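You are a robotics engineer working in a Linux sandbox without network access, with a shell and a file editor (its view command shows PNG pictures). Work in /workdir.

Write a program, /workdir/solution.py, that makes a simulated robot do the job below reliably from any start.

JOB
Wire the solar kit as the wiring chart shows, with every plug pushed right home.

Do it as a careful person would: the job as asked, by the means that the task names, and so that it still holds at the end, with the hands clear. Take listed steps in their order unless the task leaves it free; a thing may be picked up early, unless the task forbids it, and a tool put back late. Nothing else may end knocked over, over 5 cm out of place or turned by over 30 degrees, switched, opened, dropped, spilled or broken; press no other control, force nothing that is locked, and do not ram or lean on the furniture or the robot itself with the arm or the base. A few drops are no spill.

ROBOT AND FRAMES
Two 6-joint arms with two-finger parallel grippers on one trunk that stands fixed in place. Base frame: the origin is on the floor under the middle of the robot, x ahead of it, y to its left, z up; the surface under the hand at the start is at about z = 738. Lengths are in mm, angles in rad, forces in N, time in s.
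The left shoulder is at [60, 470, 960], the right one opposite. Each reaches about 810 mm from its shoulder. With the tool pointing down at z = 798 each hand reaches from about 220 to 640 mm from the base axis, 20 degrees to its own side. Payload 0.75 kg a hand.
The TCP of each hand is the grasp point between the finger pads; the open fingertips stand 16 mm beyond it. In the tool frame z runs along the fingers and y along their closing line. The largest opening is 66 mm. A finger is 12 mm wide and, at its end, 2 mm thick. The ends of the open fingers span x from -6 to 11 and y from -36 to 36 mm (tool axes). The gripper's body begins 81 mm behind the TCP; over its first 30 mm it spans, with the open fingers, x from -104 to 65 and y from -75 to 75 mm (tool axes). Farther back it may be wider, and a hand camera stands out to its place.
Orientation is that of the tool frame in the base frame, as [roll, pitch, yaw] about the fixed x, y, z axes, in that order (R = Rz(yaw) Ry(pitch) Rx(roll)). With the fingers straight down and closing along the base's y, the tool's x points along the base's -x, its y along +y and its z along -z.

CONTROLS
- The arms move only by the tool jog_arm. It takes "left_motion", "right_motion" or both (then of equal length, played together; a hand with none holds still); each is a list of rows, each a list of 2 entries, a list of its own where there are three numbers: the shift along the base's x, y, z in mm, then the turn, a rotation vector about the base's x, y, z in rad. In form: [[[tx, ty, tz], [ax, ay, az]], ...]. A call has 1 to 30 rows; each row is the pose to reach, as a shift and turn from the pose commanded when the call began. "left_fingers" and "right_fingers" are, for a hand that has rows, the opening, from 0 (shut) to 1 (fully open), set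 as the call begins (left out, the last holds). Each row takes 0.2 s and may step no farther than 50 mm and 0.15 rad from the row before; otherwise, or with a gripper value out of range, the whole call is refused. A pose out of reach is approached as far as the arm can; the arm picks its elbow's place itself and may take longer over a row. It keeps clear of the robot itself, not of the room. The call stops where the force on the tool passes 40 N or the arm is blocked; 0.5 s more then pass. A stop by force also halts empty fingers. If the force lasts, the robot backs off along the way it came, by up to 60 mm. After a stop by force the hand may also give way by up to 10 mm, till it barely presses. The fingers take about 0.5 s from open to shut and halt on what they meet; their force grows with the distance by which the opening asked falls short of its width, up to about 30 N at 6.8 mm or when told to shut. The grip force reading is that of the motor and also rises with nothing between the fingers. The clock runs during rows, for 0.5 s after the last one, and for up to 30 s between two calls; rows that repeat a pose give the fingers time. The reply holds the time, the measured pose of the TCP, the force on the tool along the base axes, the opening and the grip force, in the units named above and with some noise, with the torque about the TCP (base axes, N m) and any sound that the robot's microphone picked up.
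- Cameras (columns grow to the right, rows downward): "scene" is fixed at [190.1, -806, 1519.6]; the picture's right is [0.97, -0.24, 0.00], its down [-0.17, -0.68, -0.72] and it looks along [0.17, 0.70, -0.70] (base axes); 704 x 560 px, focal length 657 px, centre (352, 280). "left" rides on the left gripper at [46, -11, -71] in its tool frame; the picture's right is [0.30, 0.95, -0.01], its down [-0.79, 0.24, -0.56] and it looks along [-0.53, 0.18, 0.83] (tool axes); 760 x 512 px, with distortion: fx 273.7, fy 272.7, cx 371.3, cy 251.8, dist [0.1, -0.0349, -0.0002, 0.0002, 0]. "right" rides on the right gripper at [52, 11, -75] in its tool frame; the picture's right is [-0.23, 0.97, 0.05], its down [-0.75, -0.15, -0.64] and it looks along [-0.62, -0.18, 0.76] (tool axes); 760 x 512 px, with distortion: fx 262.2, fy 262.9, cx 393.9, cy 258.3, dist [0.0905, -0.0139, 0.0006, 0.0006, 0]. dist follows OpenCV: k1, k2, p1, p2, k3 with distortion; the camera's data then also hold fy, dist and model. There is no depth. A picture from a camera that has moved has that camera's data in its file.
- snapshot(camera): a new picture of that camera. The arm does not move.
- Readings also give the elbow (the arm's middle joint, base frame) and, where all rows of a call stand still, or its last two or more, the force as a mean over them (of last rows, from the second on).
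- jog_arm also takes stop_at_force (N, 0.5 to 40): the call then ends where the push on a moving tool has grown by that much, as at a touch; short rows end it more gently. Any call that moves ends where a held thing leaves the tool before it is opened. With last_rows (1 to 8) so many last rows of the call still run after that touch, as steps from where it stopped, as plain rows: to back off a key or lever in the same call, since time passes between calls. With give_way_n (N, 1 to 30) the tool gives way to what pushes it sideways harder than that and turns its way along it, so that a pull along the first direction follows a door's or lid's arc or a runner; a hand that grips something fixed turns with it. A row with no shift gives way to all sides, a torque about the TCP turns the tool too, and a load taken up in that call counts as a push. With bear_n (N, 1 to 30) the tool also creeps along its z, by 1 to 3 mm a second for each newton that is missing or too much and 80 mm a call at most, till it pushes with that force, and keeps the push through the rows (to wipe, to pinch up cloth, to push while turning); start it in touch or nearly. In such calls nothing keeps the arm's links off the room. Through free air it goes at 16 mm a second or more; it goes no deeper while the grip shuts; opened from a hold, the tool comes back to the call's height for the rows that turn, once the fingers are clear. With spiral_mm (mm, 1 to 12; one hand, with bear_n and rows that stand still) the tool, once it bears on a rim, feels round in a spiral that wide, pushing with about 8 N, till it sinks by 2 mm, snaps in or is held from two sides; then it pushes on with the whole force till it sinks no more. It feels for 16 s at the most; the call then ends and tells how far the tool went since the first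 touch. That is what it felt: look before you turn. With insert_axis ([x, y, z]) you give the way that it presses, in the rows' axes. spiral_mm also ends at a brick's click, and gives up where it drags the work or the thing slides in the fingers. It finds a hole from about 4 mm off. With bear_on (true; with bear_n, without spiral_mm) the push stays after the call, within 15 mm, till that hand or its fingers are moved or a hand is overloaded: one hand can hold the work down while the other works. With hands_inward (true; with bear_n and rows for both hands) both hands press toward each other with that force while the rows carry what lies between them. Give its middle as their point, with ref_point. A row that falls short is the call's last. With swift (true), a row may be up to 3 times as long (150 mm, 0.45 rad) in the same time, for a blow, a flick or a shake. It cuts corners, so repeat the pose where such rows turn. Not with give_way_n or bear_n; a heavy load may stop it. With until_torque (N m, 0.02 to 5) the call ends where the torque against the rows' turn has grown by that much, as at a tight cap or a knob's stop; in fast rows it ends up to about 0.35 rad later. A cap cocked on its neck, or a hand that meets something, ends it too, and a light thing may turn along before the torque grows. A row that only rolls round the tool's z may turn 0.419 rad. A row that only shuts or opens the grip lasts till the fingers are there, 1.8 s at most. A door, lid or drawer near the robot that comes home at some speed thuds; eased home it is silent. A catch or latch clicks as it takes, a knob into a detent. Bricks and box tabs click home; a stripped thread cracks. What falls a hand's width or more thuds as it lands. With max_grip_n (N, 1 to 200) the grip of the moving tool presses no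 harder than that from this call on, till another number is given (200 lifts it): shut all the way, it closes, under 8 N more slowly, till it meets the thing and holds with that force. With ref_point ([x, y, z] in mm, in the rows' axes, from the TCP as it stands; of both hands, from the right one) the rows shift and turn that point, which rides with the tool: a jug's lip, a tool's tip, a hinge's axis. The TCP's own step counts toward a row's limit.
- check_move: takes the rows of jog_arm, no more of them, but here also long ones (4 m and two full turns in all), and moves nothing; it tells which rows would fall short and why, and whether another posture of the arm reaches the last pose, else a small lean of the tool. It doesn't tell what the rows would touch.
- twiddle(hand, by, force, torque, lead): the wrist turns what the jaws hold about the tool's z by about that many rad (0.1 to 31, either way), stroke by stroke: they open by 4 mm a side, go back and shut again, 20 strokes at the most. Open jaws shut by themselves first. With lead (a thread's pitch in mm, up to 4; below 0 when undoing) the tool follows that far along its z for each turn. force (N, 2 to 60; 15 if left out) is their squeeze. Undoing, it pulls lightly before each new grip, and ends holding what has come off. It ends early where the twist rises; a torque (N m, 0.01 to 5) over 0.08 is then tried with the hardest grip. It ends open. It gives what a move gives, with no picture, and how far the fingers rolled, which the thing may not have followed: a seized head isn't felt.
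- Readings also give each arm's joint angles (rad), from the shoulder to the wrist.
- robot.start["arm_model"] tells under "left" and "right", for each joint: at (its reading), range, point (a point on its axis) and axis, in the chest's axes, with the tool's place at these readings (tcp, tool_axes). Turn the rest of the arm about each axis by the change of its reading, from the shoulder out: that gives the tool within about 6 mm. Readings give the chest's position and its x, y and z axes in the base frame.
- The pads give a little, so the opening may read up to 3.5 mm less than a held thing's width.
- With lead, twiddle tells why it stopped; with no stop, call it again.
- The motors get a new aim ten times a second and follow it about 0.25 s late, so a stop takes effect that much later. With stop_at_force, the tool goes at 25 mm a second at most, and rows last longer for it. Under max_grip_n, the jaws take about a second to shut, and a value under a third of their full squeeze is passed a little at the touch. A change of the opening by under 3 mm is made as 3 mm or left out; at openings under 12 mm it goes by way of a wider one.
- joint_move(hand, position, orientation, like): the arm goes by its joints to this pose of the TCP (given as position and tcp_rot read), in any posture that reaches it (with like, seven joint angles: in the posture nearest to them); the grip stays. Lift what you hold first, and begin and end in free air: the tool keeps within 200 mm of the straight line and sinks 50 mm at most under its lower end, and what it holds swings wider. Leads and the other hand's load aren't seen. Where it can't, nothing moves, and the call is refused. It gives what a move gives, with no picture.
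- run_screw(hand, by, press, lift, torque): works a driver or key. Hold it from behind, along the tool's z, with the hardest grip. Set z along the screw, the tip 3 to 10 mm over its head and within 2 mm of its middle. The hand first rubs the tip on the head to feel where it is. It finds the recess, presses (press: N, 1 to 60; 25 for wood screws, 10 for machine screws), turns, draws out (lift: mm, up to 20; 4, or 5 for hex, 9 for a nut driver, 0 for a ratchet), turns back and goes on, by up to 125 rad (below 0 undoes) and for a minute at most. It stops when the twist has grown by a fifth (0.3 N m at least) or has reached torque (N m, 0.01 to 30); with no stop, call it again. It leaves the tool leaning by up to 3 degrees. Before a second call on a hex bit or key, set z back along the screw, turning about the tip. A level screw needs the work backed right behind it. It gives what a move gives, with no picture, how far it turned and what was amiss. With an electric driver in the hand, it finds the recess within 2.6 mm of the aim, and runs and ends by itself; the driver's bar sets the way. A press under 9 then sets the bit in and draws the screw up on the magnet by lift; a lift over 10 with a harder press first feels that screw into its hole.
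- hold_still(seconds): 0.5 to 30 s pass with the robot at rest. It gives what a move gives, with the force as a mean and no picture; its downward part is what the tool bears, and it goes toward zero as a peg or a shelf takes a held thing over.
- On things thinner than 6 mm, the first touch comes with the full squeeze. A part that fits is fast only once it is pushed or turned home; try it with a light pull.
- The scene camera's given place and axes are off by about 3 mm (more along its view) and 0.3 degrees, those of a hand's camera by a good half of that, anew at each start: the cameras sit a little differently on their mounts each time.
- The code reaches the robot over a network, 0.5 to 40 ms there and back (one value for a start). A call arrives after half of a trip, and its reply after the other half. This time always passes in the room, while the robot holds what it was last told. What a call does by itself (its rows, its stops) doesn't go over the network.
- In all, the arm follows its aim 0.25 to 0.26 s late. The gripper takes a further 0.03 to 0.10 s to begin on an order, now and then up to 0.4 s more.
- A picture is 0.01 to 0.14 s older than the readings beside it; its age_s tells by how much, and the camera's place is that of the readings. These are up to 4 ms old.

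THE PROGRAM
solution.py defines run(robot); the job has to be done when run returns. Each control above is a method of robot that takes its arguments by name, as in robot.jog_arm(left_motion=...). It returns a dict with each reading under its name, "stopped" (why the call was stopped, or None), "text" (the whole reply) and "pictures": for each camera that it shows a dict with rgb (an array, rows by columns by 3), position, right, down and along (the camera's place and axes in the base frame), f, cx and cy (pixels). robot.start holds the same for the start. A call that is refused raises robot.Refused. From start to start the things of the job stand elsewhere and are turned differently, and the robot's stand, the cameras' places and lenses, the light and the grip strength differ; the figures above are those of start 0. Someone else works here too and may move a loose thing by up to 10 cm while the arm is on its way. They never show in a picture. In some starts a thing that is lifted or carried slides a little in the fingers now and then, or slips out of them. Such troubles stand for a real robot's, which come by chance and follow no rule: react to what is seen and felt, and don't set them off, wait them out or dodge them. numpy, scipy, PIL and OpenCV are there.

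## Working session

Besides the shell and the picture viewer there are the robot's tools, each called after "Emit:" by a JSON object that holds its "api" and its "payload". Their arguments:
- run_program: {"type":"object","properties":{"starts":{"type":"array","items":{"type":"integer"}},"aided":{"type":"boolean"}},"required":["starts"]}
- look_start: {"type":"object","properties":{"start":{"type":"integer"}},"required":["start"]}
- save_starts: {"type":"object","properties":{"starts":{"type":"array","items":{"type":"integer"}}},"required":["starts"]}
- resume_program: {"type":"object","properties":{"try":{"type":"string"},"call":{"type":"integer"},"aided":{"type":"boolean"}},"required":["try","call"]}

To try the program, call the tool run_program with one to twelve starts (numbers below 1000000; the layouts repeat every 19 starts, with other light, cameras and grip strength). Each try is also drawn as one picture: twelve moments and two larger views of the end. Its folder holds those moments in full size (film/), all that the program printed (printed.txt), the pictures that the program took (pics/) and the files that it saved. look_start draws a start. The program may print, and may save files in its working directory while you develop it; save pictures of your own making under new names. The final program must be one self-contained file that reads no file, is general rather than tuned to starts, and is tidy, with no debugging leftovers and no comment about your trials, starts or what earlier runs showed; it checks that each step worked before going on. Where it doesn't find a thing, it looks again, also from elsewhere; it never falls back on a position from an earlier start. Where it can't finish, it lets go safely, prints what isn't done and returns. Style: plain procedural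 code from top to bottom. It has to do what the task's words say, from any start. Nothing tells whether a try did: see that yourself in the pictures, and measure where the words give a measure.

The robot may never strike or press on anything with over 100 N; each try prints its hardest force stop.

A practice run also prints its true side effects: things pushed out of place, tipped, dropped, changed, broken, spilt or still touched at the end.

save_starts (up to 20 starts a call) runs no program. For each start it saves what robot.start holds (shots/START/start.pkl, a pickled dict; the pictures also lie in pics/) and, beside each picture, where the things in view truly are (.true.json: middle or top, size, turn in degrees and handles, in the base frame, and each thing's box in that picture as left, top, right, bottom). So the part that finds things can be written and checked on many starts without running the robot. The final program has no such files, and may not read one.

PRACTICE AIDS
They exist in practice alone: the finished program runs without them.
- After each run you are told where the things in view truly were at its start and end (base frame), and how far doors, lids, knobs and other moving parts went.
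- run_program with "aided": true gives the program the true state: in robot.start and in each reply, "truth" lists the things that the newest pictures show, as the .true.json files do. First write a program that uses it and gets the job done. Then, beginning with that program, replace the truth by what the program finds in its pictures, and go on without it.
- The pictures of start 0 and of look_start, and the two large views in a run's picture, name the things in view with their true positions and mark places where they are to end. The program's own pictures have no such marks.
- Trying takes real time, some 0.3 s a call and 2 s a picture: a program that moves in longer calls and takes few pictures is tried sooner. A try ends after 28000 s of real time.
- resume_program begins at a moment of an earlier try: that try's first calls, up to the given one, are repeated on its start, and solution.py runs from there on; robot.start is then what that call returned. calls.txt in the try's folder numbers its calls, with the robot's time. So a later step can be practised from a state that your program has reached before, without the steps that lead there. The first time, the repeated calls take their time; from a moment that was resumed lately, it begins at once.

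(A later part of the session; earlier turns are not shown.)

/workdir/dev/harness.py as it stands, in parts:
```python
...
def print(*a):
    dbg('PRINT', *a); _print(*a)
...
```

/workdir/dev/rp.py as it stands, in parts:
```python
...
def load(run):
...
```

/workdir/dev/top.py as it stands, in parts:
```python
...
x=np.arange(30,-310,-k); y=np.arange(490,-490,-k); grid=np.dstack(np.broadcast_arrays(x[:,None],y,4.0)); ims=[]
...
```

```bash
cd /workdir && cat dev/parts/50_act.py; echo "RESUME=('033_start152',332)" > dev/x.py; dev/mk.sh dev/x.py; cat dev/c.py
```

```text
# ---------------------------------------------------------------- handling a plug

def held_width(hand):
    """The width of what is between the shut fingers, whose pads give a little."""
    return state['now'][hand + '_width'] + 1.2


def held_on_edge(hand):
    return abs(held_width(hand) - 2 * PLUG_HALF_HEIGHT) < 1


def hover(step):
    hand, *hold = step['grip']
    park(OTHER[hand])
    travel(hand, way_down(hand, step['plug'] @ grip(*hold)))


def look_closely(table, step):
    """Brings a hand over the plug and looks. Gives the step, chosen anew if the plug lies otherwise, and a map for it."""
    colour, other_way = step['colour'], tries(step['plug']) % 2
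    state['tried'].append(step['plug'][:3, 3])
    for _ in range(3):
        hover(step)
        before, views = step['plug'], [look(step['grip'][0])]
        state['close views'] += views
        near = table_maps(views, before[:2, 3], (130, 130))
        found = find_plugs(views, near, colour, 0.6, [before])
        if not found and state['doubt'] < 2:
            break
        plug = min(found, key=lambda pose: length(pose[:3, 3] - before[:3, 3]), default=before)
        if length(gap(plug, before)[3:]) < 20 and abs(gap(plug, before)[2]) < 0.25:
            tow = crowded(near, colour, plug, step['grip'][2]) != other_way and choose_tow(table, dict(step, plug=plug))
            return (tow, table) if tow else (dict(step, plug=plug), near if found else table)
        step = choose_step(table, [plug] + step['others'], colour)
        if not step:
            break
    raise RuntimeError('the plug is not there')


def pick_up(table, step):
    """Takes a plug or its cable off the table. Gives the tool's pose in the plug's axes."""
    colour, plug, (hand, tilt, along, spin) = step['colour'], step['plug'], step['grip']
    least = 9 if along == BODY else THINNEST
    if along == CABLE:
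        dbg('TOW', step)
        hover(step)
    _, along, left, right = finger_room(table, colour, plug, along, spin)
    dbg('pick', plug, along, left, right)
    target = plug @ grip(tilt, along, spin) @ shift(y=(left - right) / 2)
    state['close views'] = []
    glide(hand, shift(z=18) @ target, width=left + right)
    glide(hand, target, 50)
    state['holding'] = True
    set_fingers(hand, 0)
    miss = (inverse(target) @ pose_now(hand))[:3, 3]
    glide(hand, above(target))
    dbg('lifted', held_width(hand), grip(tilt)[:3, :3] @ miss)
    if held_width(hand) < least:
        raise RuntimeError('the plug is not in the fingers')
    if length(state['now'][hand + '_force']) > 12:
        let_go(hand)
        raise RuntimeError('the fingers caught a lead that is fast')
    return grip(tilt, along, squared(spin)) @ shift(miss[0], 0, miss[2])


def aloft(hand, x, y, z, tilts=(55, 70, 85)):
    """The joint angles that hold the tool at this height, as nearly over this place as its reach and the other hand allow."""
    y = SIDE[hand] * max(SIDE[hand] * y, SIDE[hand] * station(hand, x, -130, z, 0, 0)[1, 3])
    root = apply(state['work'], shoulder(hand, NO_ERROR)[:3, 3])
    yaw = np.arctan2(y - root[1], x - root[0])
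    ways = [joints_for(hand, shift(x, y, z) @ turn('z', yaw) @ tool_at(out, 0, 0, 0, tilt), 1)
            for out in range(50 * state['holding'], -300, -25) for tilt in tilts]
    return next(filter(within_reach, ways), None)


def let_go(hand):
    """Opens the fingers a little, draws them off the plug and points them down, so that no lead stays hooked on them."""
    set_fingers(hand, min(66, held_width(hand) + 13))
    state['holding'] = False
    glide(hand, above(pose_now(hand)))
    x, y = pose_now(hand)[:2, 3]
    travel(hand, aloft(hand, min(x, -145), y, 140, (0, 15)))
    set_fingers(hand, 66)


def lay_down(table, step, spot=None):
    """Lays the held plug on this spot, or else on a bare one near by. A flat plug that is held on edge is tipped over."""
    hand, tilt, along, spin = step['grip']
    if spot is None:
        spot = (choose_spot(table, step, [step['grip']], (-150, pose_now(hand)[1, 3])) or {}).get('spot', step['plug'])
    poses = [shift(z=1)]
    if step['colour'] == 'red' and held_on_edge(hand):
        poses = [shift(z=9) @ turn('x', roll) for roll in state['chance'].permutation([-0.8, 0.8])] + poses
    for pose in poses:
        tool = spot @ pose @ grip(tilt, along, squared(spin))
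        if way_down(hand, tool) is not None:
            break
    travel(hand, way_down(hand, tool))
    glide(hand, tool, 60)
    let_go(hand)


def draw_clear(table, step, landing, goal):
    """Lifts a loose lead by its held plug till it hangs free of the others, and lowers its other end.

    That end comes down near the landing's y, and at an easy distance from the goal of the held plug."""
    hand, _, along, _ = step['grip']
    if loose_ends(step['colour']) < 2 or along != BODY:
        return
    x, y = np.mean([plug[:2, 3] for plug in [step['plug']] + step['others']], 0)
    for z in (300, 600):
        travel(hand, aloft(hand, min(x, -150), y, z))
    places = bare_spots(table, dict(step, others=[]), (-170, landing), 50)[:, :2, 3]
    x, y = places[np.argmax((places[:, 0] < -110) & (abs(length(places - goal[:2]) - 260) < 100))]
    dbg('land', x, y)
    travel(hand, aloft(hand, x, y, 590))
    time.sleep(1.5)
    if SNAP: state['robot'].snapshot(camera='scene')
    travel(hand, aloft(hand, x, y, 510))
    travel(hand, aloft(hand, x - 100, y + 40 * SIDE[hand], 340))


def seat_in_hand(views, colour, tool):
    """Sees how the plug sits in the fingers. Gives the tool's pose in the plug's axes, or None if it isn't seen."""
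    views = [dict(view, pose=views[0]['pose'], tool=views[0]['tool']) for view in views]
    guess = views[0]['tool'] @ inverse(tool)
    roll = np.pi / 2 if held_on_edge(views[0]['hand']) else 0.75 * state['wide']
    fits = [(fit_plug(views, colour, guess @ turn('y', pitch), IN_HAND, roll), 0.15 * abs(pitch)) for pitch in (0, -0.2, 0.2, -0.4, 0.4)]
    score, plug = max(fits, key=lambda fit: fit[0][0] - fit[1])[0]
    shares = plug_colours(views, plug)
    dbg('in hand', [f[0][0] for f in fits], gap(inverse(guess) @ plug, np.eye(4)) * [57, 57, 57, 1, 1, 1], shares[colour])
    keep('seat', colour, tool, inverse(plug) @ views[0]['tool'])
    return inverse(plug) @ views[0]['tool'] if score > 0.3 and shares[colour] > 0.2 else None


def pin_place(hand, socket, tool):
    """Where the held plug's tip is, from the mouth of the socket."""
    return apply(pose_now(hand) @ inverse(tool), (PIN_TIP, 0, 0)) - state['sockets'][socket]


def move_pin(hand, socket, tool, place, speed=60.0, push=0.0):
    glide(hand, at_socket(socket, *place) @ tool, speed, push=push, point=apply(inverse(tool), (PIN_TIP, 0, 0)))
    return pin_place(hand, socket, tool)


def wiggle(hand, socket, tool, place, push):
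    """Pushes or pulls along the socket while swaying the plug about its tip, so that it doesn't jam.

    A wrist that is nearly straight only sways toward more bend."""
    angles, (roll, bend) = np.arange(1, 9) * np.pi / 4, joints_now(hand)[3:5]
    pitches, yaws = 0.06 * np.sin(angles), 0.06 * np.sin(2 * angles) * ramp(abs(bend), 0.1, 0.3)
    if abs(bend) < 0.3:
        pitches = abs(pitches) * np.sign(bend * np.cos(roll))
    sways = [turn('y', pitch) @ turn('z', yaw) for pitch, yaw in zip(pitches, yaws)]
    poses = [frame(None, state['sockets'][socket] + place) @ sway @ shift(-PIN_TIP) @ tool for sway in sways]
    trace(hand, poses, push=push, point=apply(inverse(tool), (PIN_TIP, 0, 0)))
    return pin_place(hand, socket, tool)


def poke(hand, socket, tool, face, aim):
    """Touches the device with the pin. Gives the place where the pin comes to rest."""
    move_pin(hand, socket, tool, (face - 8, *aim))
    a = move_pin(hand, socket, tool, (face - 2, *aim), 20)
    b = move_pin(hand, socket, tool, (face + 3, *aim), 15, 4)
    dbg('poke', np.array(aim), a, b)
    return b


def find_hole(hand, socket, tool):
    """Feels for the face, then pokes where the hole is likeliest till the pin goes in. Gives the depth of the face."""
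    face = poke(hand, socket, tool, 1, (0, 8))[0]
    for depth in (7, 10, 13):
        if face > depth - 4:
            face = move_pin(hand, socket, tool, (depth, 0, 8), 15, 4)[0]
            dbg('deeper', face)
    if not -6 < face < 12:
        return None
    places = np.mgrid[-7:7.1:0.5, -7:7.1:0.5].reshape(2, -1).T
    catch = np.exp(-(length(places[:, None] - places) / 1.8) ** 3)
    belief = (1 + length(places / (1.5, 2)) ** 2 / 3) ** -2.5
    drift = np.zeros(2)
    for _ in range(10):
        aim = places[np.argmax(catch @ belief)]
        place = poke(hand, socket, tool, face, aim - drift)
        if place[0] > face + 1.8 or place[0] > face + 0.7 and wiggle(hand, socket, tool, place + (1.5, 0, 0), 8)[0] > face + 2.3:
            return face
        belief *= 1 - 0.9 * np.exp(-(length(places - place[1:]) / 1.8) ** 3)
        drift = np.clip(drift + 0.5 * (place[1:] - aim), -5, 5)
    return None


def push_home(hand, socket, tool, face):
    """Pushes harder and harder till the plug snaps in, and then on to the socket's bottom. Tells whether it snapped."""
    place = pin_place(hand, socket, tool)
    line = place[1:]
    try:
        for push in (9, 13, 17, 20, 23, 26, 28):
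            if 'snap' in state['heard'] or length(place[1:] - line) > 4 or push > 13 and place[0] < face + 2.3:
                break
            place = wiggle(hand, socket, tool, (place[0] + 1.5, *line), push)
            dbg('push', push, place - (face, 0, 0), state['work'][:3, :3] @ state['now'][hand + '_force'])
        if 'snap' in state['heard']:
            for push in (17, 19):
                place = wiggle(hand, socket, tool, (place[0] + 1.5, *line), push)
                dbg('seat', push, place - (face, 0, 0), state['work'][:3, :3] @ state['now'][hand + '_force'])
    except RuntimeError:
        if held_width(hand) < 9:
            raise
    move_pin(hand, socket, tool, pin_place(hand, socket, tool))
    return 'snap' in state['heard']


def draw_back(hand, socket, tool):
    """Works the pin out of the socket and lifts the plug away."""
    place = pin_place(hand, socket, tool)
    line = place[1:]
    for pull in (0, 5, 10, 15, 20):
        if place[0] > -3:
            place = wiggle(hand, socket, tool, (place[0] - 2, *line), -pull)
    move_pin(hand, socket, tool, (-14, *line), 30)
    move_pin(hand, socket, tool, (-30, 0, 25))


def can_reach(hand, tool):
    """Tells whether the hand can glide to this pose near by."""
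    return within_reach(joints_near(hand, joints_now(hand), tool)) and clearance(apply(tool, GRIPPER)) > 0


def plug_in(table, step, hold):
    """Carries the held plug to its socket and pushes it home. Tells whether it went home."""
    hand, colour = step['grip'][0], step['colour']
    socket = next_socket(colour)
    # Too wide a hold may be a cable caught with the plug. If it comes again the plug is on its corner, which suits a round pin.
    excess, allowed = held_width(hand) - PLUG_WIDTH[colour], 5 if state['wide'] and colour != 'red' else 2
    state['wide'] = excess > 2
    if not -2 < excess < allowed:
        return False
    draw_clear(table, step, state['sockets'][LEADS[colour], 1] @ (0.1, 0.9), state['sockets'][socket])
    joints = way_in(hand, socket, grip(step['grip'][1]))
    # The fan and the radio have their leads' colours, so the plug shows better beside them.
    aside = np.linalg.pinv(slopes(hand, joints)[3:]) @ (0, 110 * (SOCKET_NAMES[socket] in ('fan', 'radio')), 0)
    for _ in range(2):
        travel(hand, np.clip(joints + aside, JOINT_LOW, JOINT_HIGH))
        views = [look(hand)]
        travel(hand, joints)
        move_pin(hand, socket, hold, (-18, 0, 8))
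        tool = seat_in_hand(views + [look(hand)], colour, hold)
        if tool is None or length(gap(tool, hold)[:3]) > 0.25 or not can_reach(hand, at_socket(socket, SOCKET_DEPTH) @ tool):
            move_pin(hand, socket, hold, (-30, 0, 25))
            return False
        state['heard'].discard('snap')
        face = find_hole(hand, socket, tool)
        keep('hole', socket, face, pose_now(hand))
        if face is not None and push_home(hand, socket, tool, face):
            keep('home', socket, pose_now(hand))
            state['plugged'].add(socket)
            state.update(tried=[], wide=False)
            let_go(hand)
            return True
        draw_back(hand, socket, tool)
    return False


def press_again(colour, socket, plug):
    """Takes hold of a plug that sticks in its socket short of home, and pushes it on."""
    hand, tilt = entries(socket)[0]
    tool = grip(tilt, BODY - 2)
    travel(hand, way_in(hand, socket, grip(tilt)))
    glide(hand, shift(z=20) @ plug @ tool, width=PLUG_WIDTH[colour] + 14)
    glide(hand, plug @ tool, 50)
    set_fingers(hand, 0)
    state['heard'].discard('snap')
    if abs(held_width(hand) - PLUG_WIDTH[colour]) < 3:
        push_home(hand, socket, tool, -SOCKET_DEPTH)
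        state['plugged'].add(socket)
    let_go(hand)


def move_plug(table, step):
    """Carries the held plug to the step's spot."""
    y = step['spot'][1, 3]
    if abs(step['plug'][1, 3] - y) > 180:
        draw_clear(table, step, y + 220 * np.sign(step['plug'][1, 3] - y), step['spot'][:, 3])
    lay_down(table, step, step['spot'])
    if step['grip'][2] != CABLE:
        state['tried'].pop()


def recover(table, step):
    """After a step that went wrong: lays what the hand holds back or near by, or else lets go of it, and lifts the hand."""
    hand = step['grip'][0] if state['holding'] and step else busy_hand()
    for attempt in range(4):
        with contextlib.suppress(RuntimeError, state['robot'].Refused):
            if state['holding'] and held_width(hand) > THINNEST and attempt < 2:
                steady(hand)
                lay_down(table, step, None if attempt else step['plug'])
            elif pose_now(hand)[2, 3] < 60 or held_width(hand) < 60:
                let_go(hand)
            break
    state['holding'] = False

# c.py run a b : calls a..b
exec(open('/workdir/dev/rp.py').read())
d=f'/workdir/runs/{sys.argv[1]}'; log=pickle.load(open(d+'/log.pkl','rb')); state.update(pickle.load(open(d+'/state.pkl','rb')))
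for i in range(int(sys.argv[2]),int(sys.argv[3])+1):
    n,a,r=log[i]
    if n=='snapshot': continue
    if isinstance(r,str): print(i,n,r); continue
    h=a.get('hand') or ('left' if 'left_motion' in a else 'right'); state['now']=r; P=pose_now(h)
    print(i,n[:5],h,len(a.get(h+'_motion',[])),'xyz',P[:3,3].round(),'z-axis',P[:3,2].round(2),'q',joints_now(h),'F',(state['work'][:3,:3]@r[h+'_force']).round(),'w',r[h+'_width'],'goal '+str(np.delete(a['like'],2)) if 'like' in a and r['stopped'] else '')
```

Emit:
{"api": "resume_program", "payload": {"try": "033_start152", "call": 332}}

```text
start 152: the program ran to its end; ended at 1037 s after 269 calls; force stops 1, the hardest at 54 N; side effects: none; picture: runs/034_start152/film.png
truly, at the start (base frame, mm): yellow lead middle [305.0, -41.0, 740.0]; yellow plug middle [366.0, 77.0, 744.0], turned -40.0 degrees; yellow plug middle [409.0, 4.0, 744.0], turned -39.0 degrees; white lead middle [351.0, -279.0, 741.0]; white plug middle [476.0, -261.0, 744.0], turned -105.0 degrees; white plug middle [451.0, -357.0, 744.0], turned -105.0 degrees; blue lead middle [276.0, 271.0, 740.0]; blue plug middle [394.0, 278.0, 744.0], turned -96.0 degrees; blue plug middle [385.0, 234.0, 744.0], turned -87.0 degrees; red lead middle [297.0, -223.0, 742.0]; red plug middle [391.0, -168.0, 744.0], turned -73.0 degrees; red plug middle [414.0, -198.0, 744.0], turned -61.0 degrees
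truly, at the end (base frame, mm): yellow lead middle [374.0, 157.0, 761.0]; yellow plug middle [436.0, 321.0, 777.0], turned -86.0 degrees; yellow plug middle [466.0, -13.0, 778.0], turned -86.0 degrees; white lead middle [356.0, 14.0, 761.0]; white plug middle [471.0, -63.0, 778.0], turned 95.0 degrees; white plug middle [450.0, 160.0, 778.0], turned 110.0 degrees; blue lead middle [375.0, -247.0, 760.0]; blue plug middle [495.0, -337.0, 778.0], turned 95.0 degrees; blue plug middle [475.0, -113.0, 778.0], turned 96.0 degrees; red lead middle [405.0, -340.0, 753.0]; red plug middle [480.0, -163.0, 778.0], turned -85.0 degrees; red plug middle [509.0, -496.0, 778.0], turned -86.0 degrees
Trying again: stopped in row 8 (left hand): the force on the tool changed by as much as was asked; the commanded pose now lies on the row's line, as far along as the tool got
Trying again: stopped in row 6 (left hand): the force on the tool passed its limit at 54 N (the readings are from after the stop); the commanded pose is now the measured one
Trying again: stopped in row 12 (left hand): the arm was blocked; the commanded pose is now the measured one
All eight plugs are home.
```

```bash
cd /workdir && grep -n -E "PRINT|checkpoint|STEP|TOW|lifted|land|TEXT" runs/034_start152/dbg.txt | cut -c1-260; python3 dev/c.py 034_start152 8 70 | cut -c1-200
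```

```text
1:#0 t553 checkpoint
19:#11 t564 STEP {:[(-61 372 -10°) (-74 327 -2°)]} {colour:blue plug:(-74 327 -2°) grip:[left 45 -3.00 0] spot:(-120 60 0°)}
27:#18 t575 lifted 13.30 [1.9 -0.2 1.3]
28:#20 t588 TEXT [stopped in row 8 (left hand): the force on the tool changed by as much as was asked; the commanded pose now lies on the row's line, as far along as the tool got]
29:#20 t599 PRINT Trying again: stopped in row 8 (left hand): the force on the tool changed by as much as was asked; the commanded pose now lies on the row's line, as far along as the tool got
30:#27 t625 checkpoint
55:#49 t649 STEP {:[(-72 324 -43°) (-51 408 47°)]} {colour:blue plug:(-51 408 47°) grip:[left 20 -23.00 0] spot:(-120 60 0°)}
63:#56 t660 lifted 5.40 [-1.2 -1.2 0.7]
64:#57 t660 TEXT [stopped in row 6 (left hand): the force on the tool passed its limit at 54 N (the readings are from after the stop); the commanded pose is now the measured one]
65:#57 t662 PRINT Trying again: stopped in row 6 (left hand): the force on the tool passed its limit at 54 N (the readings are from after the stop); the commanded pose is now the measured one
66:#64 t674 checkpoint
83:#86 t697 STEP {:[(-85 248 -73°) (-55 414 -117°)]} {colour:blue plug:(-85 248 -73°) grip:[left 45 -3.00 0] spot:(-120 60 0°)}
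90:#89 t704 TOW {colour:blue plug:(-73 280 15°) others:[(-55 414 -117°)] grip:[left 0 -55.00 0] spot:(-120 80 0°)}
92:#94 t714 lifted 2.60 [-0.3 -2.8 0.2]
93:#100 t725 checkpoint
98:#105 t729 STEP {:[(-141 227 90°) (-72 239 3°)]} {colour:blue plug:(-141 227 90°) grip:[right 45 -3.00 0]}
105:#107 t733 TOW {colour:blue plug:(-130 244 75°) others:[(-72 239 3°)] grip:[left 0 -55.00 0] spot:(-100 60 0°)}
107:#113 t743 lifted 3.60 [0.6 -0.5 0.3]
108:#114 t743 TEXT [stopped in row 12 (left hand): the arm was blocked; the commanded pose is now the measured one]
109:#114 t746 PRINT Trying again: stopped in row 12 (left hand): the arm was blocked; the commanded pose is now the measured one
110:#121 t759 checkpoint
127:#142 t782 STEP {:[(-128 226 81°) (-69 244 -20°)]} {colour:blue plug:(-69 244 -20°) grip:[left 35 -3.00 0] spot:(-100 40 0°)}
135:#149 t793 lifted 12.30 [0.9 0.1 1.8]
136:#151 t816 land -140.00 380.00
137:#161 t834 checkpoint
142:#166 t838 STEP {:[(-154 363 70°) (-103 35 26°)]} {colour:blue plug:(-103 35 26°) grip:[right 45 -3.00 0]}
149:#168 t843 STEP {:[(-100 35 -156°) (-154 363 70°)]} {colour:blue plug:(-154 363 70°) grip:[left 45 -3.00 0] spot:(-120 80 0°)}
157:#175 t854 lifted 13.10 [-0.7 -0.0 1.4]
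158:#177 t880 land -120.00 420.00
159:#187 t899 checkpoint
164:#192 t903 STEP {:[(-125 59 -20°) (-143 406 19°)]} {colour:blue plug:(-125 59 -20°) grip:[right 40 -3.00 0]}
172:#198 t913 lifted 13.10 [-0.3 0.7 2.6]
173:#200 t939 land -160.00 -60.00
181:#220 t968 TEXT [heard: snap]
185:#227 t981 checkpoint
190:#232 t985 STEP {:[(-168 -84 -4°)]} {colour:blue plug:(-168 -84 -4°) grip:[right 30 -3.00 0]}
198:#238 t995 lifted 13.10 [2.0 -1.1 2.4]
204:#251 t1010 TEXT [heard: snap]
208:#258 t1023 checkpoint
217:#269 t1036 PRINT All eight plugs are home.
8 joint right 0 xyz [-158. -274.  240.] z-axis [ 0.3  -0.   -0.95] q [ 0.38 -0.29  2.2  -0.14  0.94  0.41] F [1. 1. 1.] w 66.0 
10 joint left 0 xyz [-160.  481.  243.] z-axis [ 0.31 -0.01 -0.95] q [ 0.52 -0.5   2.35 -0.22  1.07  0.66] F [ 1. -1.  2.] w 66.0 
12 joint right 0 xyz [-216. -277.  265.] z-axis [ 0.04 -0.   -1.  ] q [ 0.38 -0.35  2.13 -0.05  1.32  0.38] F [ 0. -0. -2.] w 66.0 
13 joint left 0 xyz [-113.  330.   75.] z-axis [ 0.71 -0.03 -0.71] q [ 1.02  0.34  2.35  1.55 -0.64 -0.67] F [-1.  2.  0.] w 66.0 
15 jog_a left 3 xyz [-90. 329.  36.] z-axis [ 0.71 -0.01 -0.71] q [ 0.96  0.5   2.28  1.4  -0.63 -0.53] F [-1.  1.  2.] w 27.0 
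16 jog_a left 3 xyz [-89. 329.  18.] z-axis [ 0.71 -0.01 -0.71] q [ 0.96  0.56  2.26  1.33 -0.64 -0.46] F [-3.  1.  3.] w 27.0 
17 jog_a left 2 xyz [-87. 329.  18.] z-axis [ 0.71 -0.01 -0.7 ] q [ 0.95  0.56  2.26  1.34 -0.64 -0.45] F [-2.  2.  2.] w 12.1 
18 jog_a left 4 xyz [-118.  331.   74.] z-axis [ 0.71 -0.01 -0.71] q [ 1.04  0.34  2.34  1.59 -0.66 -0.67] F [ 2. -1. -2.] w 12.1 
19 jog_a left 15 xyz [-118.  313.  293.] z-axis [ 0.56 -0.59 -0.59] q [ 0.73 -0.37  2.33 -0.06  0.27  0.03] F [-1. -0. -1.] w 11.9 
20 jog_a left 10 xyz [-88. 298. 493.] z-axis [ 0.54 -0.52 -0.66] q [ 0.72 -0.24  1.48 -0.05  1.09  0.01] F [ 1.  1. -6.] w 11.9 
21 joint left 0 xyz [-86. 299. 491.] z-axis [ 0.54 -0.52 -0.67] q [ 0.71 -0.24  1.49 -0.05  1.09  0.01] F [ 1.  1. -4.] w 11.9 
22 jog_a left 13 xyz [-109.  329.   78.] z-axis [ 0.72 -0.01 -0.7 ] q [ 1.02  0.35  2.32 -1.55  0.73  2.45] F [-1. -1. -0.] w 11.9 
23 jog_a left 7 xyz [-85. 327.  20.] z-axis [ 0.71 -0.01 -0.71] q [ 0.95  0.56  2.25 -1.8   0.69  2.67] F [-1.  2.  2.] w 11.9 
24 jog_a left 2 xyz [-84. 328.  19.] z-axis [ 0.71 -0.01 -0.7 ] q [ 0.95  0.56  2.25 -1.8   0.7   2.67] F [-1.  1.  1.] w 25.8 
25 jog_a left 4 xyz [-113.  328.   76.] z-axis [ 0.71 -0.01 -0.7 ] q [ 1.03  0.35  2.33 -1.55  0.72  2.46] F [ 1. -1. -3.] w 25.8 
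26 joint left 0 xyz [-149.  329.  135.] z-axis [-0.01  0.01 -1.  ] q [ 0.77  0.17  2.01 -0.03  1.    0.01] F [ 0. -0. -1.] w 25.8 
27 jog_a left 2 xyz [-149.  329.  136.] z-axis [-0.01  0.01 -1.  ] q [ 0.76  0.17  2.01 -0.03  1.    0.  ] F [-0.  0. -1.] w 66.0 
28 joint left 0 xyz [-99. 147. 144.] z-axis [ 0.47 -0.   -0.88] q [ 1.09  0.57  1.42 -0.56  1.05  1.41] F [-1.  3. -0.] w 66.0 
30 joint left 0 xyz [-101.  327.  138.] z-axis [ 0.47  0.   -0.88] q [ 0.88  0.14  2.15 -0.69  0.71  1.43] F [ 1. -3. -0.] w 66.0 
32 joint left 0 xyz [-213.  482.  271.] z-axis [ 0.05  0.   -1.  ] q [ 0.53 -0.53  2.24 -0.06  1.42  0.61] F [ 1. -1.  1.] w 66.0 
33 joint right 0 xyz [-101.   62.  144.] z-axis [ 0.47 -0.   -0.88] q [ 1.08  0.58  1.42 -0.55  0.93  1.33] F [-1. -4.  0.] w 66.0 
35 joint right 0 xyz [ -98. -328.  139.] z-axis [ 0.47  0.   -0.88] q [ 0.16 -0.02  2.36 -0.12  0.31  0.21] F [ 2.  1. -1.] w 66.0 
37 joint right 0 xyz [-216. -278.  265.] z-axis [ 0.04 -0.   -1.  ] q [ 0.38 -0.35  2.13 -0.04  1.32  0.36] F [ 0. -0. -2.] w 66.0 
38 joint right 0 xyz [-216.   29.  272.] z-axis [ 0.05  0.   -1.  ] q [ 1.11  0.29  1.36 -0.08  1.47  1.09] F [-2. -3. -1.] w 66.0 
40 joint right 0 xyz [-213. -285.  270.] z-axis [ 0.05  0.   -1.  ] q [ 0.34 -0.36  2.12 -0.04  1.33  0.32] F [1. 1. 1.] w 66.0 
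42 joint left 0 xyz [-213.  493.  271.] z-axis [ 0.06 -0.   -1.  ] q [ 0.48 -0.56  2.26 -0.06  1.43  0.56] F [ 1. -1.  0.] w 66.0 
44 joint right 0 xyz [-162.   27.  243.] z-axis [ 0.3   0.   -0.95] q [ 1.1   0.31  1.47 -0.31  1.22  1.15] F [-1. -3. -0.] w 66.0 
46 joint right 0 xyz [-158. -274.  240.] z-axis [ 0.31 -0.   -0.95] q [ 0.39 -0.3   2.21 -0.14  0.94  0.42] F [2. 1. 1.] w 66.0 
48 joint left 0 xyz [-160.  492.  243.] z-axis [ 0.31 -0.01 -0.95] q [ 0.48 -0.52  2.36 -0.21  1.07  0.62] F [ 1. -1.  1.] w 66.0 
50 joint right 0 xyz [-216. -277.  265.] z-axis [ 0.04 -0.01 -1.  ] q [ 0.39 -0.35  2.13 -0.05  1.32  0.38] F [ 0.  1. -1.] w 66.0 
51 joint left 0 xyz [-77. 382.  86.] z-axis [ 0.23  0.25 -0.94] q [ 0.71  0.34  2.01 -0.49  0.9   1.93] F [-1.  2.  1.] w 66.0 
53 jog_a left 4 xyz [-74. 385.  38.] z-axis [ 0.24  0.24 -0.94] q [ 0.69  0.46  2.04 -0.57  0.76  1.99] F [ 1. -1.  0.] w 21.4 
54 jog_a left 3 xyz [-73. 385.  19.] z-axis [ 0.24  0.25 -0.94] q [ 0.69  0.51  2.03 -0.6   0.72  2.03] F [-3.  1.  2.] w 21.4 
55 jog_a left 2 xyz [-73. 385.  19.] z-axis [ 0.24  0.25 -0.94] q [ 0.69  0.52  2.03 -0.6   0.72  2.03] F [-2.  3.  3.] w 4.2 
56 jog_a left 4 xyz [-83. 375.  83.] z-axis [ 0.24  0.24 -0.94] q [ 0.73  0.35  2.02 -0.5   0.89  1.94] F [-0.  0. -3.] w 4.2 
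57 jog_a left 14 xyz [-70. 373. 134.] z-axis [ 0.25  0.27 -0.93] q [ 0.73  0.27  1.93 -0.48  1.04  1.85] F [ 2.  1. -6.] w 2.6 
58 joint left 0 xyz [-69. 373. 133.] z-axis [ 0.26  0.27 -0.93] q [ 0.73  0.27  1.93 -0.48  1.04  1.85] F [ 1.  1. -5.] w 2.6 
59 jog_a left 4 xyz [-78. 374.  89.] z-axis [ 0.25  0.23 -0.94] q [ 0.72  0.33  2.01 -0.5   0.88  1.92] F [ 0. -1.  1.] w 2.6 
60 jog_a left 7 xyz [-69. 387.  21.] z-axis [ 0.24  0.24 -0.94] q [ 0.68  0.51  2.03 -0.59  0.71  2.01] F [-2. -1.  3.] w 2.4 
61 jog_a left 2 xyz [-68. 387.  21.] z-axis [ 0.24  0.24 -0.94] q [ 0.68  0.51  2.03 -0.6   0.71  2.01] F [-1. -0.  0.] w 16.3 
62 jog_a left 4 xyz [-78. 375.  86.] z-axis [ 0.24  0.24 -0.94] q [ 0.72  0.34  2.01 -0.5   0.89  1.92] F [ 0. -0. -0.] w 16.3 
63 joint left 0 xyz [-145.  372.  139.] z-axis [-0.  0. -1.] q [ 0.67  0.08  2.12 -0.03  0.97  0.  ] F [ 1. -3. -2.] w 16.3 
64 jog_a left 2 xyz [-145.  373.  140.] z-axis [-0.  0. -1.] q [ 0.67  0.08  2.12 -0.03  0.98  0.  ] F [ 1. -2. -0.] w 65.8 
65 joint left 0 xyz [-100.  146.  144.] z-axis [ 0.47 -0.01 -0.88] q [ 1.09  0.57  1.42 -0.56  1.04  1.41] F [-1.  3. -0.] w 65.8 
67 joint left 0 xyz [-101.  326.  138.] z-axis [ 0.47  0.01 -0.88] q [ 0.87  0.14  2.14 -0.69  0.71  1.43] F [ 1. -2. -2.] w 65.8 
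69 joint left 0 xyz [-213.  482.  271.] z-axis [ 0.06  0.   -1.  ] q [ 0.54 -0.54  2.24 -0.07  1.42  0.62] F [ 0. -1.  1.] w 65.8 
70 joint right 0 xyz [-102.   62.  144.] z-axis [ 0.47 -0.   -0.88] q [ 1.09  0.58  1.42 -0.55  0.94  1.33] F [-2. -2.  0.] w 66.0 
```

```bash
cd /workdir && python3 dev/c.py 034_start152 106 121 | cut -c1-200; python3 - <<'E'
import pickle,numpy as np
log=pickle.load(open('runs/034_start152/log.pkl','rb'))
n,a,r=log[114]
print({k:v for k,v in a.items() if 'motion' not in k}); print(np.round([x[0] for x in a['left_motion']])); print(r['text'])
n,a,r=log[57]
print(np.round([x[0] for x in a['left_motion']]))
E
ls runs/034_start152/pics | head -60 | tr '\n' ' '; cat dev/top.py | head -30
```

```text
106 joint right 0 xyz [-141.  185.   79.] z-axis [-0.01  0.71 -0.7 ] q [ 0.97  0.81  1.37  0.98  0.56 -1.41] F [-2. -2.  1.] w 66.0 
108 joint right 0 xyz [-213. -273.  270.] z-axis [ 0.05  0.01 -1.  ] q [ 0.39 -0.35  2.12 -0.04  1.32  0.36] F [2. 1. 1.] w 66.0 
109 joint left 0 xyz [-143.  196.   88.] z-axis [ 0. -0. -1.] q [ 0.94  0.56  1.57 -0.03  1.05  2.32] F [-0.  3.  0.] w 66.0 
110 jog_a left 4 xyz [-143.  193.   35.] z-axis [-0.  0. -1.] q [ 0.95  0.67  1.57 -0.03  0.94  2.33] F [-1.  2.  1.] w 21.4 
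111 jog_a left 3 xyz [-143.  193.   17.] z-axis [-0.  0. -1.] q [ 0.95  0.7   1.58 -0.03  0.9   2.33] F [1. 0. 0.] w 21.4 
112 jog_a left 2 xyz [-143.  193.   17.] z-axis [-0. -0. -1.] q [ 0.95  0.7   1.58 -0.03  0.89  2.33] F [ 1. -1.  3.] w 2.2 
113 jog_a left 4 xyz [-140.  196.   81.] z-axis [-0.    0.01 -1.  ] q [ 0.94  0.58  1.55 -0.03  1.05  2.33] F [ 3.  2. -3.] w 2.4 
114 jog_a left 13 xyz [-78. 147. 102.] z-axis [-0.   0.1 -1. ] q [ 0.91  0.87  0.94 -0.08  1.45  1.38] F [ 4. -2. -2.] w 1.9 
115 joint left 0 xyz [-77. 149. 102.] z-axis [-0.01  0.1  -0.99] q [ 0.9   0.87  0.95 -0.08  1.45  1.39] F [-0.  3. -1.] w 1.9 
116 jog_a left 10 xyz [-140.  194.   84.] z-axis [-0.  0. -1.] q [ 0.94  0.58  1.55 -0.03  1.05  2.33] F [ 2. -2. -1.] w 1.9 
117 jog_a left 7 xyz [-142.  193.   18.] z-axis [ 0.  0. -1.] q [ 0.95  0.71  1.57 -0.04  0.9   2.34] F [1. 0. 1.] w 1.9 
118 jog_a left 2 xyz [-143.  192.   17.] z-axis [ 0.  0. -1.] q [ 0.95  0.71  1.57 -0.04  0.89  2.34] F [1. 2. 3.] w 15.5 
119 jog_a left 4 xyz [-143.  192.   84.] z-axis [-0. -0. -1.] q [ 0.95  0.57  1.55 -0.03  1.04  2.33] F [-0. -0. -1.] w 15.8 
120 joint left 0 xyz [-145.  196.  132.] z-axis [-0.01  0.02 -1.  ] q [ 0.95  0.5   1.51 -0.03  1.19  0.  ] F [-1. -0. -1.] w 15.8 
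121 jog_a left 2 xyz [-145.  196.  134.] z-axis [-0.01  0.02 -1.  ] q [ 0.95  0.5   1.5  -0.03  1.2   0.  ] F [-1.  0. -2.] w 66.0 
{}
[[   3.    5.    3.]
 [   4.   -5.   21.]
 [   6.  -19.   36.]
 [   8.  -33.   46.]
 [   9.  -47.   53.]
 [  10.  -60.   58.]
 [   9.  -73.   60.]
 [   9.  -86.   59.]
 [   8.  -98.   55.]
 [   6. -110.   47.]
 [   4. -121.   32.]
 [   2. -128.   11.]
 [   2. -130.   -2.]]
time: 745.8
left_position: [402.4, 58.0, 839.9]
left_tcp_rot: [3.011, 0.056, -2.681]
left_force: [3.7, -1.2, -2.2]
left_torque: [0.03, 0.02, -0.04]
left_width: 1.9
left_grasp_force: 28.4
left_joint angles: [0.908, 0.867, 0.0, 0.942, -0.08, 1.45, 1.384]
left_elbow: [225.1, 259.1, 1109.0]
right_position: [301.6, -379.7, 1004.2]
right_tcp_rot: [-3.124, 0.063, -3.107]
right_force: [0.7, 0.3, -0.1]
right_torque: [-0.01, 0.07, -0.02]
right_width: 66.0
right_grasp_force: 0.1
right_joint angles: [0.387, -0.349, 0.0, 2.117, -0.04, 1.323, 0.361]
right_elbow: [17.1, -487.9, 1262.0]
left joints allow a turn about the tool's z of: [4.363, -1.571]
chest position: [-0.1, -0.1, 960.0]
chest axes: [[1.0, -0.0001, 0.0], [0.0001, 1.0, 0.0], [0.0, 0.0, 1.0]]
stops so far: 2, the hardest at 54 N
stopped in row 12 (left hand): the arm was blocked; the commanded pose is now the measured one
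[[  -2.    2.    8.]
 [  -1.   -4.   35.]
 [   2.  -24.   71.]
 [   4.  -53.  101.]
 [   3.  -87.  125.]
 [  -0. -125.  142.]
 [  -7. -165.  151.]
 [ -16. -205.  149.]
 [ -26. -243.  136.]
 [ -36. -275.  113.]
 [ -44. -300.   81.]
 [ -49. -314.   43.]
 [ -50. -319.   16.]
 [ -50. -319.    3.]]
377_right.json 377_right.png 379_right.json 379_right.png 380_left.json 380_left.png 382_right.json 382_right.png 385_right.json 385_right.png 387_left.json 387_left.png 390_left.json 390_left.png 406_left.json 406_left.png 408_left.json 408_left.png 412_right.json 412_right.png 414_right.json 414_right.png 417_right.json 417_right.png 419_right.json 419_right.png 421_left.json 421_left.png 423_right.json 423_right.png 425_right.json 425_right.png 427_left.json 427_left.png 430_left.json 430_left.png 445_left.json 445_left.png 447_left.json 447_left.png 450_right.json 450_right.png 452_right.json 452_right.png 455_right.json 455_right.png 457_right.json 457_right.png 459_left.json 459_left.png 461_right.json 461_right.png 463_right.json 463_right.png 465_left.json 465_left.png 469_left.json 469_left.png 482_left.json 482_left.png # top.py run "[calls]" [scale]: top-down mosaics of the scans that end at these calls
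exec(open('/workdir/dev/rp.py').read())
V,T,log=load(sys.argv[1]); state['plugged']=set()
steps=[int(l.split()[0][1:]) for l in open(f'/workdir/runs/{sys.argv[1]}/dbg.txt') if ' STEP ' in l]
idx=eval(sys.argv[2]); k=float(sys.argv[3]) if len(sys.argv)>3 else 1.4
x=np.arange(30,-310,-k); y=np.arange(490,-490,-k); grid=np.dstack(np.broadcast_arrays(x[:,None],y,4.0)); ims=[]
for c in idx:
    views=[v for v in V if v['call']<=c and v['pose'][2,3]>200][-3:]
    W=np.array([(in_sight(v,grid)+1e-6)/length(grid-v['pose'][:3,3])**2 for v in views])
    im=np.ascontiguousarray(np.take_along_axis(np.array([sample(v,grid) for v in views]),W.argmax(0)[None,...,None],0)[0])
    cv2.putText(im,f"#{c}",(3,im.shape[0]-4),0,.5,(0,255,0),1); ims.append(im)
sheet(ims,min(len(ims),2 if k>1.2 else 1),'/workdir/v/a.jpg')
```

```bash
cd /workdir && cp -r dev/parts dev/parts_v5 && cat dev/ed.py && cat dev/st.py && awk 'length>120 && !/dbg\(/ {print FILENAME":"FNR": "length}' dev/parts/*.py | wc -l; python3 -c "import pyflakes" ; python3 -c "import pycodestyle"; python3 --version
```

```text
def edit(name,*pairs):
    import glob
    p=glob.glob('/workdir/dev/parts/'+name+'*')[0]; s=open(p).read()
    for a,b in pairs:
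        if isinstance(a,tuple):
            i=s.index(a[0]); j=s.index(a[1],i) if a[1] else len(s); s=s[:i]+b+s[j:]
        else:
            assert a in s,a; s=s.replace(a,b)
    open(p,'w').write(s)
# st.py GLOB : compact statistics
import sys,glob,re,numpy as np
L={};PK=[];PS=[]
for d in sorted(glob.glob('/workdir/runs/'+sys.argv[1])):
    out=[];land=None;pk=0;ps=0
    for l in open(d+'/dbg.txt'):
        w=l.split()
        if len(w)<3 or w[0][0]!='#': continue
        if w[2]=='STEP' and 'colour' in l:
            c=re.search(r'colour:(\w+)',l).group(1); P=[float(x) for x in re.search(r'plug:\((\S+) (\S+) (\S+)°',l).groups()]
            out.append(' '+c[0]+('>' if 'spot' in l else '')); pk=0
            if land: L.setdefault(c,[]).append((land[0],land[1],P[0]-land[0],P[1]-land[1],P[2])); land=None
        if w[2]=='land': land=float(w[3]),float(w[4]); out.append('^')
        if w[2]=='TOW': out.append(f'[TOW{w[0]}]')
        if w[2]=='in':
            s=max(float(x.strip('[]')) for x in w[4:9]); p=float(w[10])
            if s<.45 or abs(p)>8: out.append(f'[ih{w[0]} {s} {p:.0f}°]')
        if w[2]=='lifted' and (abs(float(w[3])-(18 if c=='red' else 13))>2): out.append(f'[w{float(w[3]):.0f}]')
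        if w[2]=='poke': pk+=1
        if w[2]=='push': ps=int(w[3]); out.append('[28]' if ps==28 else '')
        if w[2]=='TEXT':
            if 'snap' in l: out.append('+'+(f'{pk}' if pk>3 else '')); PK.append(pk); PS.append(ps)
            for s in ('pop','thud'):
                if s in l: out.append(f'[{s}{w[0]}]')
            m=re.search(r'at (\d+) N',l)
            if m: out.append(f'[{m.group(1)}N{w[0]}]')
        if w[2]=='AGAIN': out.append('~')
        if w[2]=='PRINT': out.append(' OK' if 'All eight' in l else f"[{w[0]} {re.sub(r'Trying again: |stopped in row .*?: |; the comm.*','',' '.join(w[3:]))[:45]}]")
    print(d.split('/')[-1],''.join(out))
print('pokes',np.bincount(PK),'push',dict(zip(*map(np.ndarray.tolist,np.unique(PS,return_counts=True)))))
if len(sys.argv)>2:
    for c,a in L.items(): print(c,np.array(a,int).tolist())
63
Python 3.13.15Traceback (most recent call last):
  File "<string>", line 1, in <module>
    import pyflakes
ModuleNotFoundError: No module named 'pyflakes'
Traceback (most recent call last):
  File "<string>", line 1, in <module>
    import pycodestyle
ModuleNotFoundError: No module named 'pycodestyle'
```

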